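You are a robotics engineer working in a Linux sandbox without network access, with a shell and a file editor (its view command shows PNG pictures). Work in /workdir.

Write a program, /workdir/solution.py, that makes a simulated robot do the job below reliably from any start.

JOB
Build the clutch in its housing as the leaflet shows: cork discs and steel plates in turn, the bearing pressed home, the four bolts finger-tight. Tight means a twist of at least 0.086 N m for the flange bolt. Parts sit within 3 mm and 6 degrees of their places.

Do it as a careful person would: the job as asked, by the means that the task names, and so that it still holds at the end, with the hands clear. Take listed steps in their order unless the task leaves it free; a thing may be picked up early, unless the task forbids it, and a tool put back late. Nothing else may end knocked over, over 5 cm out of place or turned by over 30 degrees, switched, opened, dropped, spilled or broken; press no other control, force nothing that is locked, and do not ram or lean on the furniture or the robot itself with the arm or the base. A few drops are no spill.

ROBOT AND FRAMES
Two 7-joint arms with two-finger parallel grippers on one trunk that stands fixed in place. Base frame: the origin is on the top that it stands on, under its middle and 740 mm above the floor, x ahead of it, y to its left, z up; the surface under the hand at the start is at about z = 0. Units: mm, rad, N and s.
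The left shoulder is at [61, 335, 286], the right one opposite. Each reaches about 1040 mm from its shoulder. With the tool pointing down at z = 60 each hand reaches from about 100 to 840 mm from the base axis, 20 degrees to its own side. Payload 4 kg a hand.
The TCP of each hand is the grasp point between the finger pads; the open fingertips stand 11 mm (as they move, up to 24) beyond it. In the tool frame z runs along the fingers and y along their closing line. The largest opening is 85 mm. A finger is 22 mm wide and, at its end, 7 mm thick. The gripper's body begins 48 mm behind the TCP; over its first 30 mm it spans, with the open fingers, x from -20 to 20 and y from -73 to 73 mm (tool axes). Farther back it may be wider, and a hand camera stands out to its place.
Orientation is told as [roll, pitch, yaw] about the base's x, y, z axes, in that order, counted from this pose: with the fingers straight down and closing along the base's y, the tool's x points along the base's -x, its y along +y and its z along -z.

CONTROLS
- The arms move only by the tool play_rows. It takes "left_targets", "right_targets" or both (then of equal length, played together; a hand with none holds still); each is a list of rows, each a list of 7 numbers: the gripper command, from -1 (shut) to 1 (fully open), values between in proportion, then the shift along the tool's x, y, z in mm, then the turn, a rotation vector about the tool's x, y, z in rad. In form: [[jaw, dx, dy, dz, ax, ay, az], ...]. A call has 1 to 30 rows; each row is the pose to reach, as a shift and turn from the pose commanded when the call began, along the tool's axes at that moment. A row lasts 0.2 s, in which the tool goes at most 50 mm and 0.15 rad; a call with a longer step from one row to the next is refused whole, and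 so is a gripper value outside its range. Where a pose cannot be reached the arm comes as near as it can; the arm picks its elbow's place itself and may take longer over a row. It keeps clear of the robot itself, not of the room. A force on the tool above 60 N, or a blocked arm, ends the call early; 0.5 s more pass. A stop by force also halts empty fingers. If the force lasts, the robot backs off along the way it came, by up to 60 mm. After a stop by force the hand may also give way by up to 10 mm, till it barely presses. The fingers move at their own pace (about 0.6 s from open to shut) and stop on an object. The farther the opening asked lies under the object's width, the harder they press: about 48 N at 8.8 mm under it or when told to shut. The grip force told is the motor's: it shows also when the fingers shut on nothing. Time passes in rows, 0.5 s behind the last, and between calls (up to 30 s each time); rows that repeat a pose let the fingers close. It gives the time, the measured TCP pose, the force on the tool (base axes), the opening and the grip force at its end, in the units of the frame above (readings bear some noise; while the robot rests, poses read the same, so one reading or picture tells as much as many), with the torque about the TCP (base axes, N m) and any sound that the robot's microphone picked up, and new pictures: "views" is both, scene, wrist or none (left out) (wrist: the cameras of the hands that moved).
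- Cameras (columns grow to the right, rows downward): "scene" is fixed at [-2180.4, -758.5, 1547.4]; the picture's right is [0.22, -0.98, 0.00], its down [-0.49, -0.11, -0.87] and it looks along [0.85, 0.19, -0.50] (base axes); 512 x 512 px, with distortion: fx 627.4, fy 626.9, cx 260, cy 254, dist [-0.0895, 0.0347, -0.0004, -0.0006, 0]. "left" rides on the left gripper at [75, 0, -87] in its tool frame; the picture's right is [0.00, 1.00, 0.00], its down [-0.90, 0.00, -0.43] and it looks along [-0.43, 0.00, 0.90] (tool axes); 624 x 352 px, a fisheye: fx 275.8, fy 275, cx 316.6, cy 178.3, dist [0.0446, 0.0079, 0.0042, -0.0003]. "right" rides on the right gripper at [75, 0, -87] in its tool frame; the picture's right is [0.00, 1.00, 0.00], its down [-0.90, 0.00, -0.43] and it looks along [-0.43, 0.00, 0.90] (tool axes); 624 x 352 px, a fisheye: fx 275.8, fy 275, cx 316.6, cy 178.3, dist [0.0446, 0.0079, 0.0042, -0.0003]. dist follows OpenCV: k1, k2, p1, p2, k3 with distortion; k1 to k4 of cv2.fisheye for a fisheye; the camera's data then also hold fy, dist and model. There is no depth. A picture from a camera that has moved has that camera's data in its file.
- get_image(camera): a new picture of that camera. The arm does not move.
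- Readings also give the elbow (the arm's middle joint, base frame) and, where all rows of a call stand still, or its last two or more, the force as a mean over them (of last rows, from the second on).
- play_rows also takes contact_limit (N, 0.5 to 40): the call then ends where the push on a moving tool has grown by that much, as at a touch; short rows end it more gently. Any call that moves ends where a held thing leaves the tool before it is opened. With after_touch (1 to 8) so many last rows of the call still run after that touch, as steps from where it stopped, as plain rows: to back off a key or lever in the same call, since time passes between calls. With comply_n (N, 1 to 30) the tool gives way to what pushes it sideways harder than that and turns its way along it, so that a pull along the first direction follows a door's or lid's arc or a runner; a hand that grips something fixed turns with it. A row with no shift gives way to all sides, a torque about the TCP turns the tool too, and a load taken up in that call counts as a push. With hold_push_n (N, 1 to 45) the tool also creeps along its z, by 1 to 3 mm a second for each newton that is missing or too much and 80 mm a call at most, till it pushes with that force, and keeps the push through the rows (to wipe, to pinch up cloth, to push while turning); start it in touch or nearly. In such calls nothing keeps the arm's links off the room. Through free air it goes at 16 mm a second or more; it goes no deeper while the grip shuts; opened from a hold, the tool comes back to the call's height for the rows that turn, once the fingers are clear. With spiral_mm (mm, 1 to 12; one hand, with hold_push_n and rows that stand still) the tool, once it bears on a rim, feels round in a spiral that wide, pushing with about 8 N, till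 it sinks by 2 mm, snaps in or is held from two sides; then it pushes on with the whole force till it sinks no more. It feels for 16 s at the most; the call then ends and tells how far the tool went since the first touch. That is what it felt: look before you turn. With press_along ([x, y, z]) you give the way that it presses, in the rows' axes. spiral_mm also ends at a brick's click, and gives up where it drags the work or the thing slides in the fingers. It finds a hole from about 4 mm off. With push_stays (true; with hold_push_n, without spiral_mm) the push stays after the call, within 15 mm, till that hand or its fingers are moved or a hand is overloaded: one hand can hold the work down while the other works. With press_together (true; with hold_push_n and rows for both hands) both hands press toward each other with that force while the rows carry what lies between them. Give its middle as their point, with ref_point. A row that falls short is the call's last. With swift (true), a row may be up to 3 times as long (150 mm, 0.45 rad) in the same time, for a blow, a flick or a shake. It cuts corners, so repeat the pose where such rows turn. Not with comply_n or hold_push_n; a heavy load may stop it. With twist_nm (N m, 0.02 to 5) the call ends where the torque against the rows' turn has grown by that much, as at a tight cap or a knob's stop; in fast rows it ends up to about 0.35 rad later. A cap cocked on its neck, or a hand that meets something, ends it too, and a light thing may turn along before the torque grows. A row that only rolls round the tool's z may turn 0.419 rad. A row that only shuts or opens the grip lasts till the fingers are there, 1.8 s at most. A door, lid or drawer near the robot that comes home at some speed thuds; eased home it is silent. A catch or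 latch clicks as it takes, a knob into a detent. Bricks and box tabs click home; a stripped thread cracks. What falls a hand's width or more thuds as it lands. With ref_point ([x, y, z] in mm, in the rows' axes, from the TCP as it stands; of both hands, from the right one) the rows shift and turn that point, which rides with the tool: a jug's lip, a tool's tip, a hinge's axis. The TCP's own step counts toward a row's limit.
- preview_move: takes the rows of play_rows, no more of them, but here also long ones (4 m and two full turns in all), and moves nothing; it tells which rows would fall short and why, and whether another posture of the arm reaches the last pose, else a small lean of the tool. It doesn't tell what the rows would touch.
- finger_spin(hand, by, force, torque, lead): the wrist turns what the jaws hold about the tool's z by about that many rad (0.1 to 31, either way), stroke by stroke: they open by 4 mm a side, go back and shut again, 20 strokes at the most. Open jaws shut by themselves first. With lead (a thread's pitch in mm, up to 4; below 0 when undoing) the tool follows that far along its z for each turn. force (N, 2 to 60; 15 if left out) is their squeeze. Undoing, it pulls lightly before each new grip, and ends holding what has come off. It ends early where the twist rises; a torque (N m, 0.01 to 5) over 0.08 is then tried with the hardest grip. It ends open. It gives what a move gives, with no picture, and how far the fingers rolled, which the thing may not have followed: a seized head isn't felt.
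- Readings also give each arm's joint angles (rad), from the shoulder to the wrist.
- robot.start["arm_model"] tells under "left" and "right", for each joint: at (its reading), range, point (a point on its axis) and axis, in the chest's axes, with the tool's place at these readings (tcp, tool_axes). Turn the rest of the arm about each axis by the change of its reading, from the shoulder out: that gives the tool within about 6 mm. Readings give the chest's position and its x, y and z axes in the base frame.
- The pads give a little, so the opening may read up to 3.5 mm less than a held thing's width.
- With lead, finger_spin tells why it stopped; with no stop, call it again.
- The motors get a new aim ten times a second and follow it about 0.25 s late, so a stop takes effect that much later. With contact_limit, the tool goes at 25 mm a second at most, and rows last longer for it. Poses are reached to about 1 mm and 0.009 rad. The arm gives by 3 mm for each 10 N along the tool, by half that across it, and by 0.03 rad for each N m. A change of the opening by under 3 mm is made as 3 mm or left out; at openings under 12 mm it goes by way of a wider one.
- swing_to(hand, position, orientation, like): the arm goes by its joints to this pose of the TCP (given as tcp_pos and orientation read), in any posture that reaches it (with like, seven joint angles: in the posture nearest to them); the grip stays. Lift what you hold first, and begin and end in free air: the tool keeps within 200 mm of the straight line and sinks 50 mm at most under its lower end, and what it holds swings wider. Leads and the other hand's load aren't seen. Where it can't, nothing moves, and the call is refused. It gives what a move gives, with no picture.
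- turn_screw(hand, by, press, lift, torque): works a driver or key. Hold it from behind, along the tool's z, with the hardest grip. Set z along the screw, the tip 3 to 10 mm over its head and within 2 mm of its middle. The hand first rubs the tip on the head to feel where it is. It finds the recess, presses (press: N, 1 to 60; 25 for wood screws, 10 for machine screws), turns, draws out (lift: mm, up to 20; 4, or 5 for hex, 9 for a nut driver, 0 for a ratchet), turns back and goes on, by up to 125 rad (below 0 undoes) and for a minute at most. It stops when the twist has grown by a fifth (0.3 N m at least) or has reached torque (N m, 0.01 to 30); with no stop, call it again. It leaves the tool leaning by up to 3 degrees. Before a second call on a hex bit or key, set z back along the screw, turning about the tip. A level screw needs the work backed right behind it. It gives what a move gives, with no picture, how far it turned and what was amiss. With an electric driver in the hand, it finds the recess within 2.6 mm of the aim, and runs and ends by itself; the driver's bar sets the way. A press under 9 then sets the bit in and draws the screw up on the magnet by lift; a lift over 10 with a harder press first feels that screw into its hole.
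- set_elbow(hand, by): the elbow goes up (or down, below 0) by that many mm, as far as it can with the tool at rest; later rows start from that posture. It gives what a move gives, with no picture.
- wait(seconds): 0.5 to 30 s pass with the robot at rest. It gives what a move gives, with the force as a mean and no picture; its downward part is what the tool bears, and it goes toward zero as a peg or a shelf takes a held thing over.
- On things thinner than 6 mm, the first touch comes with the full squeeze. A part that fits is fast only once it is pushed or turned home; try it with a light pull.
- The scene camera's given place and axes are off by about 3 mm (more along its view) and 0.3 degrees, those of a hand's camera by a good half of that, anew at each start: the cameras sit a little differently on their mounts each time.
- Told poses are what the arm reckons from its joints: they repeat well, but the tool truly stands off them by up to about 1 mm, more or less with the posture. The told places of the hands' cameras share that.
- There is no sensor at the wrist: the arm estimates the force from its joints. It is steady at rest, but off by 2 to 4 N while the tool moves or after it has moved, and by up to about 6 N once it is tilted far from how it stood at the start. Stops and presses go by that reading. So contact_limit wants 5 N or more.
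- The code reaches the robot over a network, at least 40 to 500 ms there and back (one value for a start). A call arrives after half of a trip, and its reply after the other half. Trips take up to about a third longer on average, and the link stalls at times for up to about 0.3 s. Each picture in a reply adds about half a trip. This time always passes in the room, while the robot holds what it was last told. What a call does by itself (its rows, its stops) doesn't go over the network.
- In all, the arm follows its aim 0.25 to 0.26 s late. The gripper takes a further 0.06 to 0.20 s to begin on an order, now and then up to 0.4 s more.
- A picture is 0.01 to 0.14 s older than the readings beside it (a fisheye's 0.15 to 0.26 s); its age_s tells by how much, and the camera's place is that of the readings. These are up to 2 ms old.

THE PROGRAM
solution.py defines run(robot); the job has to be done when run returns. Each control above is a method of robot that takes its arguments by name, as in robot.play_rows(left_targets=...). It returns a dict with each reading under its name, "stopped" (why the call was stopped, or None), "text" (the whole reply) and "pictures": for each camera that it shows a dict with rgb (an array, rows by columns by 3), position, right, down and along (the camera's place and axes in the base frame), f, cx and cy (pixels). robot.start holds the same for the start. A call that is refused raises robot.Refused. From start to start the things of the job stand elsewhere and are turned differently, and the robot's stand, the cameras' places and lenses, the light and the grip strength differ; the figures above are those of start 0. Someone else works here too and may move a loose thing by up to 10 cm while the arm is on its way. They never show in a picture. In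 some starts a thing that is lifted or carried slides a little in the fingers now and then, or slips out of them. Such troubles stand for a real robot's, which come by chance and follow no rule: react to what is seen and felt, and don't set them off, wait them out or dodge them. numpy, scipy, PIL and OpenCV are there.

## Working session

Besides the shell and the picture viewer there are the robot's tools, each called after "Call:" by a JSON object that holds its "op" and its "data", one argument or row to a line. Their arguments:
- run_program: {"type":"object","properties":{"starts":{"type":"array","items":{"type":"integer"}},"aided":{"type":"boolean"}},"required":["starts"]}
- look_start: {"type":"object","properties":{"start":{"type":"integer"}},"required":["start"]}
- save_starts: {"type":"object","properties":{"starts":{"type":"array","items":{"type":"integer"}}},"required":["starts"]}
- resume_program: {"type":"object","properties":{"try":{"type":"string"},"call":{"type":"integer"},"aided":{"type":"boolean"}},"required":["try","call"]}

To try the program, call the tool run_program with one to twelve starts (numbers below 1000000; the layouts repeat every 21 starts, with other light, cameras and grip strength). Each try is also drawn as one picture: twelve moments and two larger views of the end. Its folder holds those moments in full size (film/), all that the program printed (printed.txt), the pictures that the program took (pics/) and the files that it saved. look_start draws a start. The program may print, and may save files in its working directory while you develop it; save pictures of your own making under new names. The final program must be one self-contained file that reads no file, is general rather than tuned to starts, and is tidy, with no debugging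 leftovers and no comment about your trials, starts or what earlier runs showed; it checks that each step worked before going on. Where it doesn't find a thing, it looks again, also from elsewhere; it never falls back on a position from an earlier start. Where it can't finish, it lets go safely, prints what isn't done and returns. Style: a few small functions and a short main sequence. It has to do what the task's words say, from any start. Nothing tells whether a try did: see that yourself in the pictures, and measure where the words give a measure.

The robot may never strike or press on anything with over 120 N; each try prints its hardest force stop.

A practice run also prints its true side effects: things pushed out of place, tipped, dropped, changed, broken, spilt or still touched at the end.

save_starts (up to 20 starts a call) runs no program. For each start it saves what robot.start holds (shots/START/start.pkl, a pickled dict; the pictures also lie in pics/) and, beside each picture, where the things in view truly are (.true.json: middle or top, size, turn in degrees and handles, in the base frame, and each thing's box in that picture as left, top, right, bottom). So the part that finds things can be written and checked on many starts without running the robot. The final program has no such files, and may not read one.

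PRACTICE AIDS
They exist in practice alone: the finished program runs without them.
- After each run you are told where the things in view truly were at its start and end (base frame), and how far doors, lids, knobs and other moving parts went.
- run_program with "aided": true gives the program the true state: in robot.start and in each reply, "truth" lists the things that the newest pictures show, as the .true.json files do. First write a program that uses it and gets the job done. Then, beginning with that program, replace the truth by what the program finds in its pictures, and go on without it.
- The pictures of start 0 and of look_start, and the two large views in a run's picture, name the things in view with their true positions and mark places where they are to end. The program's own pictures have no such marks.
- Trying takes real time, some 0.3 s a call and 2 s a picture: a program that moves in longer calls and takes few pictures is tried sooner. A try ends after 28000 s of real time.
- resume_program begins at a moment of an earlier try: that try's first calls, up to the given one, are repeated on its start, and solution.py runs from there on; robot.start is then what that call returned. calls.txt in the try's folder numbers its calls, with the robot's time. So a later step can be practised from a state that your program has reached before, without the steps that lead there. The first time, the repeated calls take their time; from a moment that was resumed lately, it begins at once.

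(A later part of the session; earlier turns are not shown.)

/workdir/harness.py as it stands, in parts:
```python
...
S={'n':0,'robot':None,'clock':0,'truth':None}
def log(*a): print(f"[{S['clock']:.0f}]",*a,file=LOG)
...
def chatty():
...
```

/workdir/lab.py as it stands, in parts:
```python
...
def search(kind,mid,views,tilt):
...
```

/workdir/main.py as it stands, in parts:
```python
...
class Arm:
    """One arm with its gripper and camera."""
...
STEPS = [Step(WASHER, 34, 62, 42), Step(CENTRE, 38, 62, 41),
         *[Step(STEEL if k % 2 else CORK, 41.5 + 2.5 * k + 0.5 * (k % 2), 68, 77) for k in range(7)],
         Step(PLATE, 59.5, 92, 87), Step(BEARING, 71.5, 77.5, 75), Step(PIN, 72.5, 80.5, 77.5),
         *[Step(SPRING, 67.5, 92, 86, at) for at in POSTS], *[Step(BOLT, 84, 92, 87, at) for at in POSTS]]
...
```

Call:
{"op": "run_program", "data": {
  "starts": [349,351,352,353,338,345,355,337,339,347,354,356],
  "aided": true
}}

```text
start 349: the program ran to its end; ended at 3516 s after 1458 calls; force stops 0; side effects: none; picture: runs/032_start349/film.png
truly, at the start (base frame, mm): thrust washer middle [418.0, 425.0, 18.0], turned -90.0 degrees; clutch centre middle [484.0, 0.0, 27.0], turned -81.0 degrees; cork disc middle [246.0, 165.0, 14.0], turned -78.0 degrees; plain steel plate middle [271.0, -163.0, 13.0], turned -84.0 degrees; cork disc middle [246.0, 315.0, 14.0], turned -60.0 degrees; plain steel plate middle [269.0, -313.0, 13.0], turned -70.0 degrees; cork disc middle [396.0, 165.0, 14.0], turned -42.0 degrees; plain steel plate middle [421.0, -165.0, 13.0], turned -56.0 degrees; cork disc middle [396.0, 315.0, 14.0], turned -24.0 degrees; spring plate middle [292.0, -225.0, 23.0], turned -55.0 degrees; lifter pin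 middle [570.0, -250.0, 9.0], turned 70.0 degrees; green spring middle [262.0, 480.0, 12.0], turned 19.0 degrees; green spring middle [226.0, 541.0, 12.0], turned 88.0 degrees; green spring middle [180.0, 469.0, 12.0], turned -68.0 degrees; green spring middle [515.0, 269.0, 12.0], turned -133.0 degrees; release bearing middle [540.0, -441.0, 5.0], turned -6.0 degrees
truly, at the end (base frame, mm): clutch centre middle [276.0, 0.0, 65.0], turned -179.0 degrees; cork disc middle [276.0, 0.0, 59.0], turned -90.0 degrees; cork disc middle [276.0, 0.0, 54.0], turned -135.0 degrees; cork disc middle [276.0, 0.0, 44.0], turned -45.0 degrees; cork disc middle [276.0, 0.0, 49.0], turned 45.0 degrees; spring plate middle [276.0, 0.0, 69.0], turned 91.0 degrees; lifter pin middle [276.0, 0.0, 81.0], turned 141.0 degrees; green spring middle [259.0, -18.0, 80.0], turned -1.0 degrees; green spring middle [293.0, 17.0, 80.0], turned 25.0 degrees; green spring middle [258.0, 17.0, 80.0], turned -166.0 degrees; green spring middle [293.0, -17.0, 81.0], turned -101.0 degrees; release bearing middle [276.0, 0.0, 76.0], turned -1.0 degrees; flange bolt middle [327.0, -461.0, 10.0], turned -103.0 degrees; flange bolt middle [262.0, -493.0, 10.0], turned -4.0 degrees; flange bolt middle [258.0, 17.0, 90.0], turned -77.0 degrees; flange bolt middle [526.0, -302.0, 10.0], turned 73.0 degrees
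Not done: flange bolt, flange bolt, flange bolt, flange bolt.

start 351: the program ran to its end; ended at 2988 s after 1283 calls; force stops 0; side effects: none; picture: runs/032_start351/film.png
truly, at the start (base frame, mm): thrust washer middle [418.0, 225.0, 18.0], turned -90.0 degrees; clutch centre middle [424.0, -199.0, 27.0], turned -81.0 degrees; cork disc middle [246.0, -35.0, 14.0], turned -78.0 degrees; plain steel plate middle [246.0, -365.0, 13.0], turned -83.0 degrees; cork disc middle [246.0, 115.0, 14.0], turned -60.0 degrees; plain steel plate middle [246.0, -515.0, 13.0], turned -69.0 degrees; cork disc middle [396.0, -35.0, 14.0], turned -42.0 degrees; plain steel plate middle [396.0, -365.0, 13.0], turned -55.0 degrees; cork disc middle [396.0, 115.0, 14.0], turned -24.0 degrees; spring plate middle [251.0, -722.0, 9.0], turned -83.0 degrees; lifter pin middle [459.0, -530.0, 9.0], turned -142.0 degrees; green spring middle [517.0, 183.0, 12.0], turned -140.0 degrees; green spring middle [43.0, 74.0, 12.0], turned -170.0 degrees; green spring middle [285.0, 354.0, 12.0], turned -122.0 degrees; green spring middle [107.0, 140.0, 12.0], turned 5.0 degrees; release bearing middle [345.0, -686.0, 5.0], turned 30.0 degrees
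truly, at the end (base frame, mm): clutch centre middle [276.0, -200.0, 65.0], turned -91.0 degrees; cork disc middle [276.0, -200.0, 59.0], turned -91.0 degrees; spring plate middle [276.0, -200.0, 69.0], turned 89.0 degrees; lifter pin middle [276.0, -200.0, 81.0], turned -98.0 degrees; green spring middle [259.0, -217.0, 80.0], turned 163.0 degrees; green spring middle [292.0, -217.0, 80.0], turned 129.0 degrees; green spring middle [259.0, -183.0, 80.0], turned -133.0 degrees; green spring middle [293.0, -183.0, 80.0], turned -55.0 degrees; release bearing middle [276.0, -200.0, 76.0], turned 7.0 degrees; flange bolt middle [294.0, -183.0, 90.0], turned 127.0 degrees; flange bolt middle [259.0, -182.0, 90.0], turned 36.0 degrees; flange bolt middle [258.0, -217.0, 90.0], turned -127.0 degrees; flange bolt middle [293.0, -218.0, 90.0], turned -155.0 degrees; plate rest middle [322.0, -434.0, 6.0], turned -90.0 degrees; disc rest middle [321.0, 38.0, 6.0], turned -90.0 degrees; leaflet middle [639.0, -231.0, 133.0], turned -88.0 degrees
The clutch is built.

start 352: the program ran to its end; ended at 3548 s after 1339 calls; force stops 0; side effects: none; picture: runs/032_start352/film.png
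truly, at the start (base frame, mm): thrust washer middle [418.0, 325.0, 18.0], turned -90.0 degrees; clutch centre middle [428.0, -109.0, 27.0], turned -72.0 degrees; cork disc middle [246.0, 65.0, 14.0], turned -78.0 degrees; plain steel plate middle [266.0, -265.0, 13.0], turned -84.0 degrees; cork disc middle [246.0, 215.0, 14.0], turned -60.0 degrees; plain steel plate middle [264.0, -415.0, 13.0], turned -70.0 degrees; cork disc middle [396.0, 65.0, 14.0], turned -42.0 degrees; plain steel plate middle [416.0, -268.0, 13.0], turned -56.0 degrees; cork disc middle [396.0, 215.0, 14.0], turned -24.0 degrees; spring plate middle [283.0, -322.0, 23.0], turned -167.0 degrees; lifter pin middle [443.0, -325.0, 21.0], turned 152.0 degrees; green spring middle [627.0, 204.0, 12.0], turned -153.0 degrees; green spring middle [283.0, 381.0, 12.0], turned 88.0 degrees; green spring middle [515.0, 314.0, 12.0], turned -146.0 degrees; green spring middle [275.0, 334.0, 20.0], turned 162.0 degrees; release bearing middle [466.0, -587.0, 5.0], turned -11.0 degrees
truly, at the end (base frame, mm): clutch centre middle [276.0, -100.0, 65.0], turned -91.0 degrees; cork disc middle [276.0, -100.0, 59.0], turned -90.0 degrees; cork disc middle [276.0, -100.0, 54.0], turned -45.0 degrees; spring plate middle [276.0, -100.0, 69.0], turned -91.0 degrees; lifter pin middle [276.0, -100.0, 81.0], turned 13.0 degrees; green spring middle [293.0, -84.0, 80.0], turned 117.0 degrees; green spring middle [293.0, -117.0, 80.0], turned -69.0 degrees; green spring middle [258.0, -83.0, 80.0], turned 160.0 degrees; green spring middle [258.0, -118.0, 80.0], turned 48.0 degrees; release bearing middle [276.0, -100.0, 76.0], turned 65.0 degrees; flange bolt middle [313.0, -620.0, 10.0], turned 115.0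 degrees; flange bolt middle [259.0, -82.0, 90.0], turned -103.0 degrees; disc rest middle [321.0, 138.0, 6.0], turned -90.0 degrees; plate rest middle [340.0, -339.0, 6.0], turned -91.0 degrees; leaflet middle [632.0, -219.0, 133.0], turned -86.0 degrees; peg board middle [323.0, 325.0, 8.0], turned -180.0 degrees
Not done: flange bolt, flange bolt, flange bolt, flange bolt.

start 353: the program ran to its end; ended at 3187 s after 1348 calls; force stops 0; side effects: none; picture: runs/032_start353/film.png
truly, at the start (base frame, mm): thrust washer middle [418.0, 425.0, 18.0], turned -90.0 degrees; clutch centre middle [438.0, 8.0, 27.0], turned -88.0 degrees; cork disc middle [246.0, 165.0, 14.0], turned -78.0 degrees; plain steel plate middle [276.0, -159.0, 13.0], turned -83.0 degrees; cork disc middle [246.0, 315.0, 14.0], turned -60.0 degrees; plain steel plate middle [276.0, -309.0, 13.0], turned -69.0 degrees; cork disc middle [396.0, 165.0, 14.0], turned -42.0 degrees; plain steel plate middle [426.0, -159.0, 13.0], turned -55.0 degrees; cork disc middle [396.0, 315.0, 14.0], turned -24.0 degrees; spring plate middle [242.0, -129.0, 22.0], turned 29.0 degrees; lifter pin middle [527.0, -207.0, 9.0], turned -147.0 degrees; green spring middle [65.0, 439.0, 12.0], turned 84.0 degrees; green spring middle [170.0, 525.0, 12.0], turned -136.0 degrees; green spring middle [339.0, 527.0, 12.0], turned -137.0 degrees; green spring middle [548.0, 282.0, 12.0], turned -123.0 degrees; release bearing middle [527.0, -108.0, 5.0], turned 178.0 degrees
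truly, at the end (base frame, mm): clutch centre middle [276.0, 0.0, 65.0], turned -90.0 degrees; cork disc middle [276.0, 0.0, 59.0], turned -90.0 degrees; spring plate middle [276.0, 0.0, 69.0], turned -180.0 degrees; lifter pin middle [276.0, 0.0, 81.0], turned -77.0 degrees; green spring middle [259.0, -17.0, 80.0], turned 33.0 degrees; green spring middle [259.0, 17.0, 80.0], turned 20.0 degrees; green spring middle [293.0, 17.0, 80.0], turned 170.0 degrees; green spring middle [293.0, -17.0, 80.0], turned 161.0 degrees; release bearing middle [276.0, 0.0, 76.0], turned 177.0 degrees; flange bolt middle [293.0, -17.0, 90.0], turned -150.0 degrees; flange bolt middle [259.0, 17.0, 90.0], turned 59.0 degrees; flange bolt middle [259.0, -17.0, 90.0], turned -113.0 degrees; flange bolt middle [293.0, 17.0, 90.0], turned 17.0 degrees; plate rest middle [351.0, -232.0, 6.0], turned -90.0 degrees; disc rest middle [321.0, 238.0, 6.0], turned -90.0 degrees; bolt board middle [306.0, -425.0, 10.0], turned 0.0 degrees
The clutch is built.

start 338: the program ran to its end; ended at 3821 s after 1476 calls; force stops 0; side effects: none; picture: runs/032_start338/film.png
truly, at the start (base frame, mm): thrust washer middle [411.0, 132.0, 18.0], turned -93.0 degrees; clutch centre middle [413.0, -302.0, 27.0], turned -90.0 degrees; cork disc middle [246.0, -135.0, 14.0], turned -78.0 degrees; plain steel plate middle [248.0, -460.0, 13.0], turned -80.0 degrees; cork disc middle [246.0, 15.0, 14.0], turned -60.0 degrees; plain steel plate middle [254.0, -610.0, 13.0], turned -66.0 degrees; cork disc middle [396.0, -135.0, 14.0], turned -42.0 degrees; plain steel plate middle [397.0, -454.0, 13.0], turned -52.0 degrees; cork disc middle [396.0, 15.0, 14.0], turned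 -24.0 degrees; spring plate middle [167.0, -494.0, 17.0], turned -87.0 degrees; lifter pin middle [309.0, -637.0, 10.0], turned 27.0 degrees; green spring middle [411.0, 225.0, 12.0], turned -125.0 degrees; green spring middle [339.0, 204.0, 12.0], turned -108.0 degrees; green spring middle [581.0, -49.0, 12.0], turned -64.0 degrees; green spring middle [50.0, 201.0, 12.0], turned -53.0 degrees; release bearing middle [474.0, -625.0, 5.0], turned 64.0 degrees
truly, at the end (base frame, mm): cork disc middle [276.0, -300.0, 59.0], turned -180.0 degrees; spring plate middle [276.0, -300.0, 69.0], turned -90.0 degrees; lifter pin middle [276.0, -300.0, 81.0], turned -146.0 degrees; green spring middle [258.0, -283.0, 80.0], turned -109.0 degrees; green spring middle [294.0, -317.0, 80.0], turned -157.0 degrees; green spring middle [293.0, -283.0, 80.0], turned -60.0 degrees; green spring middle [259.0, -317.0, 80.0], turned 144.0 degrees; release bearing middle [276.0, -300.0, 76.0], turned 67.0 degrees; flange bolt middle [293.0, -317.0, 90.0], turned 140.0 degrees; flange bolt middle [259.0, -283.0, 90.0], turned 13.0 degrees; flange bolt middle [293.0, -283.0, 90.0], turned -79.0 degrees; flange bolt middle [259.0, -317.0, 90.0], turned 112.0 degrees; disc rest middle [321.0, -62.0, 6.0], turned -90.0 degrees; plate rest middle [326.0, -530.0, 6.0], turned -87.0 degrees; bolt board middle [306.0, -725.0, 10.0], turned 0.0 degrees; peg board middle [316.0, 136.0, 8.0], turned 177.0 degrees
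The clutch is built.

start 345: the program ran to its end; ended at 3486 s after 1419 calls; force stops 0; side effects: none; picture: runs/032_start345/film.png
truly, at the start (base frame, mm): thrust washer middle [400.0, 149.0, 18.0], turned -87.0 degrees; clutch centre middle [427.0, -314.0, 27.0], turned -72.0 degrees; cork disc middle [246.0, -135.0, 14.0], turned -78.0 degrees; plain steel plate middle [253.0, -466.0, 13.0], turned -86.0 degrees; cork disc middle [246.0, 15.0, 14.0], turned -60.0 degrees; plain steel plate middle [245.0, -615.0, 13.0], turned -72.0 degrees; cork disc middle [396.0, -135.0, 14.0], turned -42.0 degrees; plain steel plate middle [403.0, -474.0, 13.0], turned -58.0 degrees; cork disc middle [396.0, 15.0, 14.0], turned -24.0 degrees; spring plate middle [277.0, -482.0, 23.0], turned 133.0 degrees; lifter pin middle [312.0, -753.0, 9.0], turned 81.0 degrees; green spring middle [532.0, 96.0, 12.0], turned -144.0 degrees; green spring middle [173.0, 229.0, 12.0], turned -126.0 degrees; green spring middle [535.0, 16.0, 12.0], turned -75.0 degrees; green spring middle [62.0, 93.0, 12.0], turned 10.0 degrees; release bearing middle [490.0, -588.0, 5.0], turned -70.0 degrees
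truly, at the end (base frame, mm): clutch centre middle [276.0, -300.0, 65.0], turned -90.0 degrees; cork disc middle [276.0, -300.0, 59.0], turned 0.0 degrees; spring plate middle [276.0, -300.0, 69.0], turned 180.0 degrees; lifter pin middle [276.0, -300.0, 81.0], turned -46.0 degrees; green spring middle [258.0, -317.0, 80.0], turned 69.0 degrees; green spring middle [293.0, -317.0, 80.0], turned 171.0 degrees; green spring middle [293.0, -282.0, 80.0], turned -101.0 degrees; green spring middle [258.0, -283.0, 80.0], turned -72.0 degrees; release bearing middle [276.0, -300.0, 76.0], turned -76.0 degrees; flange bolt middle [259.0, -283.0, 90.0], turned -165.0 degrees; flange bolt middle [259.0, -317.0, 90.0], turned 165.0 degrees; flange bolt middle [293.0, -317.0, 90.0], turned -175.0 degrees; flange bolt middle [293.0, -283.0, 90.0], turned 52.0 degrees; disc rest middle [321.0, -62.0, 6.0], turned -90.0 degrees; plate rest middle [324.0, -543.0, 6.0], turned -93.0 degrees; leaflet middle [634.0, -254.0, 133.0], turned -88.0 degrees
The clutch is built.

start 355: the program ran to its end; ended at 3496 s after 1589 calls; force stops 0; side effects: none; picture: runs/032_start355/film.png
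truly, at the start (base frame, mm): thrust washer middle [418.0, 225.0, 18.0], turned -90.0 degrees; clutch centre middle [411.0, -199.0, 27.0], turned 89.0 degrees; cork disc middle [246.0, -35.0, 14.0], turned -78.0 degrees; plain steel plate middle [244.0, -361.0, 13.0], turned -88.0 degrees; cork disc middle [246.0, 115.0, 14.0], turned -60.0 degrees; plain steel plate middle [230.0, -510.0, 13.0], turned -74.0 degrees; cork disc middle [396.0, -35.0, 14.0], turned -42.0 degrees; plain steel plate middle [394.0, -375.0, 13.0], turned -60.0 degrees; cork disc middle [396.0, 115.0, 14.0], turned -24.0 degrees; spring plate middle [297.0, -408.0, 23.0], turned 99.0 degrees; lifter pin middle [103.0, -497.0, 9.0], turned -39.0 degrees; green spring middle [569.0, 207.0, 12.0], turned 151.0 degrees; green spring middle [165.0, 266.0, 12.0], turned -166.0 degrees; green spring middle [205.0, 329.0, 12.0], turned 144.0 degrees; green spring middle [325.0, 294.0, 12.0], turned -8.0 degrees; release bearing middle [236.0, -697.0, 5.0], turned -126.0 degrees
truly, at the end (base frame, mm): clutch centre middle [276.0, -200.0, 65.0], turned 89.0 degrees; cork disc middle [276.0, -200.0, 59.0], turned -90.0 degrees; spring plate middle [276.0, -200.0, 69.0], turned 90.0 degrees; lifter pin middle [276.0, -200.0, 81.0], turned 71.0 degrees; green spring middle [259.0, -183.0, 80.0], turned 87.0 degrees; green spring middle [293.0, -217.0, 80.0], turned 34.0 degrees; green spring middle [259.0, -217.0, 80.0], turned 77.0 degrees; release bearing middle [276.0, -200.0, 76.0], turned -126.0 degrees; flange bolt middle [258.0, -217.0, 90.0], turned -177.0 degrees; flange bolt middle [293.0, -218.0, 90.0], turned -176.0 degrees; flange bolt middle [294.0, -183.0, 90.0], turned 130.0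 degrees; flange bolt middle [259.0, -182.0, 90.0], turned 15.0 degrees; disc rest middle [321.0, 38.0, 6.0], turned -90.0 degrees; leaflet middle [638.0, -111.0, 133.0], turned -86.0 degrees; plate rest middle [309.0, -443.0, 6.0], turned -97.0 degrees; peg board middle [323.0, 225.0, 8.0], turned -180.0 degrees
The clutch is built.

start 337: the program ran to its end; ended at 3297 s after 1283 calls; force stops 0; side effects: none; picture: runs/032_start337/film.png
truly, at the start (base frame, mm): thrust washer middle [418.0, 425.0, 18.0], turned -90.0 degrees; clutch centre middle [435.0, -23.0, 27.0], turned -90.0 degrees; cork disc middle [246.0, 165.0, 14.0], turned -78.0 degrees; plain steel plate middle [244.0, -168.0, 13.0], turned -83.0 degrees; cork disc middle [246.0, 315.0, 14.0], turned -60.0 degrees; plain steel plate middle [243.0, -318.0, 13.0], turned -69.0 degrees; cork disc middle [396.0, 165.0, 14.0], turned -42.0 degrees; plain steel plate middle [394.0, -169.0, 13.0], turned -55.0 degrees; cork disc middle [396.0, 315.0, 14.0], turned -24.0 degrees; spring plate middle [137.0, -152.0, 9.0], turned 92.0 degrees; lifter pin middle [252.0, -182.0, 7.0], turned 44.0 degrees; green spring middle [212.0, 513.0, 12.0], turned 142.0 degrees; green spring middle [501.0, 287.0, 12.0], turned 88.0 degrees; green spring middle [585.0, 388.0, 12.0], turned -111.0 degrees; green spring middle [351.0, 496.0, 12.0], turned -172.0 degrees; release bearing middle [540.0, -216.0, 5.0], turned 41.0 degrees
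truly, at the end (base frame, mm): clutch centre middle [276.0, 0.0, 65.0], turned -91.0 degrees; cork disc middle [276.0, 0.0, 59.0], turned -90.0 degrees; cork disc middle [276.0, 0.0, 54.0], turned -45.0 degrees; cork disc middle [276.0, 0.0, 49.0], turned 45.0 degrees; spring plate middle [276.0, 0.0, 69.0], turned 89.0 degrees; lifter pin middle [276.0, 0.0, 81.0], turned -166.0 degrees; green spring middle [259.0, 17.0, 80.0], turned -55.0 degrees; green spring middle [292.0, -17.0, 80.0], turned 137.0 degrees; green spring middle [293.0, 17.0, 80.0], turned 139.0 degrees; green spring middle [259.0, -17.0, 80.0], turned 73.0 degrees; release bearing middle [276.0, 0.0, 76.0], turned 100.0 degrees; flange bolt middle [259.0, 18.0, 90.0], turned -125.0 degrees; flange bolt middle [509.0, -134.0, 10.0], turned 143.0 degrees; flange bolt middle [602.0, -340.0, 10.0], turned 85.0 degrees; disc rest middle [321.0, 238.0, 6.0], turned -90.0 degrees; plate rest middle [319.0, -241.0, 6.0], turned -90.0 degrees
Not done: flange bolt, flange bolt, flange bolt, flange bolt.

start 339: the program ran to its end; ended at 3236 s after 1340 calls; force stops 0; side effects: none; picture: runs/032_start339/film.png
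truly, at the start (base frame, mm): thrust washer middle [414.0, 427.0, 18.0], turned -90.0 degrees; clutch centre middle [448.0, -17.0, 27.0], turned -90.0 degrees; cork disc middle [246.0, 165.0, 14.0], turned -78.0 degrees; plain steel plate middle [236.0, -169.0, 13.0], turned -84.0 degrees; cork disc middle [246.0, 315.0, 14.0], turned -60.0 degrees; plain steel plate middle [234.0, -319.0, 13.0], turned -70.0 degrees; cork disc middle [396.0, 165.0, 14.0], turned -42.0 degrees; plain steel plate middle [385.0, -171.0, 13.0], turned -56.0 degrees; cork disc middle [396.0, 315.0, 14.0], turned -24.0 degrees; spring plate middle [463.0, -220.0, 17.0], turned -130.0 degrees; lifter pin middle [484.0, -508.0, 9.0], turned -150.0 degrees; green spring middle [117.0, 111.0, 12.0], turned -18.0 degrees; green spring middle [581.0, 436.0, 12.0], turned -27.0 degrees; green spring middle [117.0, 457.0, 12.0], turned 115.0 degrees; green spring middle [509.0, 278.0, 12.0], turned 162.0 degrees; release bearing middle [472.0, -350.0, 5.0], turned 41.0 degrees
truly, at the end (base frame, mm): cork disc middle [276.0, 0.0, 59.0], turned -91.0 degrees; spring plate middle [276.0, 0.0, 69.0], turned 179.0 degrees; lifter pin middle [276.0, 0.0, 81.0], turned -59.0 degrees; green spring middle [259.0, -17.0, 80.0], turned -86.0 degrees; green spring middle [294.0, 17.0, 80.0], turned -152.0 degrees; green spring middle [293.0, -17.0, 80.0], turned 47.0 degrees; green spring middle [259.0, 17.0, 80.0], turned -132.0 degrees; release bearing middle [276.0, 0.0, 76.0], turned 98.0 degrees; flange bolt middle [293.0, -17.0, 90.0], turned -144.0 degrees; flange bolt middle [259.0, 17.0, 90.0], turned -29.0 degrees; flange bolt middle [258.0, -17.0, 90.0], turned -124.0 degrees; flange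 bolt middle [293.0, 17.0, 90.0], turned -131.0 degrees; plate rest middle [310.0, -243.0, 6.0], turned -91.0 degrees; disc rest middle [321.0, 238.0, 6.0], turned -90.0 degrees; bolt board middle [306.0, -425.0, 10.0], turned 0.0 degrees; leaflet middle [667.0, 4.0, 133.0], turned -90.0 degrees
The clutch is built.

start 347: the program ran to its end; ended at 3108 s after 1433 calls; force stops 0; side effects: none; picture: runs/032_start347/film.png
truly, at the start (base frame, mm): thrust washer middle [442.0, 341.0, 18.0], turned -91.0 degrees; clutch centre middle [434.0, -95.0, 27.0], turned -91.0 degrees; cork disc middle [246.0, 65.0, 14.0], turned -78.0 degrees; plain steel plate middle [248.0, -262.0, 13.0], turned -79.0 degrees; cork disc middle [246.0, 215.0, 14.0], turned -60.0 degrees; plain steel plate middle [259.0, -413.0, 13.0], turned -65.0 degrees; cork disc middle [396.0, 65.0, 14.0], turned -42.0 degrees; plain steel plate middle [400.0, -252.0, 13.0], turned -49.0 degrees; cork disc middle [396.0, 215.0, 14.0], turned -24.0 degrees; spring plate middle [346.0, -311.0, 20.0], turned 120.0 degrees; lifter pin middle [466.0, -289.0, 9.0], turned 66.0 degrees; green spring middle [113.0, 416.0, 12.0], turned 107.0 degrees; green spring middle [236.0, 410.0, 12.0], turned -77.0 degrees; green spring middle [-1.0, 224.0, 12.0], turned -161.0 degrees; green spring middle [503.0, 357.0, 8.0], turned -91.0 degrees; release bearing middle [356.0, -603.0, 5.0], turned -179.0 degrees
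truly, at the end (base frame, mm): cork disc middle [276.0, -100.0, 59.0], turned -90.0 degrees; spring plate middle [276.0, -100.0, 69.0], turned 179.0 degrees; lifter pin middle [276.0, -100.0, 81.0], turned 74.0 degrees; green spring middle [293.0, -117.0, 80.0], turned 38.0 degrees; green spring middle [259.0, -83.0, 80.0], turned -68.0 degrees; green spring middle [259.0, -117.0, 80.0], turned 61.0 degrees; green spring middle [293.0, -84.0, 80.0], turned 72.0 degrees; release bearing middle [276.0, -100.0, 76.0], turned 82.0 degrees; flange bolt middle [293.0, -118.0, 90.0], turned -6.0 degrees; flange bolt middle [294.0, -83.0, 90.0], turned -70.0 degrees; flange bolt middle [259.0, -82.0, 90.0], turned 152.0 degrees; flange bolt middle [258.0, -117.0, 90.0], turned -56.0 degrees; disc rest middle [321.0, 138.0, 6.0], turned -90.0 degrees; plate rest middle [329.0, -327.0, 6.0], turned -87.0 degrees; leaflet middle [650.0, -101.0, 133.0], turned -86.0 degrees; peg board middle [347.0, 342.0, 8.0], turned 179.0 degrees
The clutch is built.

start 354: the program ran to its end; ended at 4350 s after 1645 calls; force stops 0; side effects: none; picture: runs/032_start354/film.png
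truly, at the start (base frame, mm): thrust washer middle [424.0, 278.0, 18.0], turned -93.0 degrees; clutch centre middle [391.0, -152.0, 27.0], turned 174.0 degrees; cork disc middle [196.0, 15.0, 14.0], turned -78.0 degrees; plain steel plate middle [196.0, -315.0, 13.0], turned -83.0 degrees; cork disc middle [196.0, 165.0, 14.0], turned -60.0 degrees; plain steel plate middle [196.0, -465.0, 13.0], turned -69.0 degrees; cork disc middle [346.0, 15.0, 14.0], turned -42.0 degrees; plain steel plate middle [345.0, -315.0, 13.0], turned -55.0 degrees; cork disc middle [346.0, 165.0, 14.0], turned -24.0 degrees; spring plate middle [419.0, -336.0, 18.0], turned -134.0 degrees; lifter pin middle [496.0, -546.0, 9.0], turned -89.0 degrees; green spring middle [383.0, 382.0, 12.0], turned -162.0 degrees; green spring middle [227.0, 413.0, 12.0], turned -95.0 degrees; green spring middle [7.0, 124.0, 12.0], turned -90.0 degrees; green spring middle [199.0, 354.0, 12.0], turned 117.0 degrees; release bearing middle [93.0, -409.0, 5.0], turned -4.0 degrees
truly, at the end (base frame, mm): clutch centre middle [226.0, -150.0, 65.0], turned 179.0 degrees; cork disc middle [226.0, -150.0, 59.0], turned -136.0 degrees; spring plate middle [226.0, -150.0, 69.0], turned 179.0 degrees; lifter pin middle [226.0, -150.0, 81.0], turned -7.0 degrees; green spring middle [209.0, -133.0, 80.0], turned 57.0 degrees; green spring middle [209.0, -167.0, 80.0], turned 85.0 degrees; green spring middle [243.0, -167.0, 80.0], turned 110.0 degrees; release bearing middle [226.0, -150.0, 76.0], turned 54.0 degrees; flange bolt middle [209.0, -132.0, 90.0], turned -123.0 degrees; flange bolt middle [244.0, -133.0, 90.0], turned -71.0 degrees; flange bolt middle [208.0, -167.0, 90.0], turned -112.0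 degrees; flange bolt middle [243.0, -168.0, 90.0], turned -120.0 degrees; disc rest middle [271.0, 88.0, 6.0], turned -90.0 degrees; plate rest middle [272.0, -384.0, 6.0], turned -90.0 degrees; bolt board middle [256.0, -575.0, 10.0], turned 0.0 degrees; leaflet middle [617.0, -144.0, 133.0], turned -90.0 degrees
The clutch is built.

start 356: the program ran to its end; ended at 3502 s after 1535 calls; force stops 0; side effects: none; picture: runs/032_start356/film.png
truly, at the start (base frame, mm): thrust washer middle [465.0, 251.0, 18.0], turned -87.0 degrees; clutch centre middle [467.0, -196.0, 27.0], turned 97.0 degrees; cork disc middle [246.0, -35.0, 14.0], turned -78.0 degrees; plain steel plate middle [246.0, -365.0, 13.0], turned -83.0 degrees; cork disc middle [246.0, 115.0, 14.0], turned -60.0 degrees; plain steel plate middle [246.0, -515.0, 13.0], turned -69.0 degrees; cork disc middle [396.0, -35.0, 14.0], turned -42.0 degrees; plain steel plate middle [396.0, -365.0, 13.0], turned -55.0 degrees; cork disc middle [396.0, 115.0, 14.0], turned -24.0 degrees; spring plate middle [378.0, -386.0, 23.0], turned 67.0 degrees; lifter pin middle [169.0, -713.0, 9.0], turned 176.0 degrees; green spring middle [120.0, 256.0, 12.0], turned -134.0 degrees; green spring middle [368.0, 338.0, 12.0], turned -157.0 degrees; green spring middle [24.0, 114.0, 12.0], turned 57.0 degrees; green spring middle [521.0, 43.0, 12.0], turned -85.0 degrees; release bearing middle [497.0, -588.0, 5.0], turned 153.0 degrees
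truly, at the end (base frame, mm): clutch centre middle [276.0, -200.0, 65.0], turned 89.0 degrees; cork disc middle [276.0, -200.0, 59.0], turned -90.0 degrees; spring plate middle [276.0, -200.0, 69.0], turned 89.0 degrees; lifter pin middle [276.0, -200.0, 81.0], turned -100.0 degrees; green spring middle [259.0, -217.0, 80.0], turned -49.0 degrees; green spring middle [293.0, -183.0, 80.0], turned 156.0 degrees; green spring middle [292.0, -218.0, 80.0], turned -40.0 degrees; green spring middle [260.0, -182.0, 80.0], turned -61.0 degrees; release bearing middle [276.0, -200.0, 76.0], turned -147.0 degrees; flange bolt middle [258.0, -217.0, 90.0], turned -48.0 degrees; flange bolt middle [259.0, -182.0, 90.0], turned 40.0 degrees; flange bolt middle [294.0, -183.0, 90.0], turned 118.0 degrees; flange bolt middle [293.0, -218.0, 90.0], turned 171.0 degrees; disc rest middle [321.0, 38.0, 6.0], turned -90.0 degrees; plate rest middle [322.0, -434.0, 6.0], turned -90.0 degrees; bolt board middle [306.0, -625.0, 10.0], turned 0.0 degrees
The clutch is built.
```

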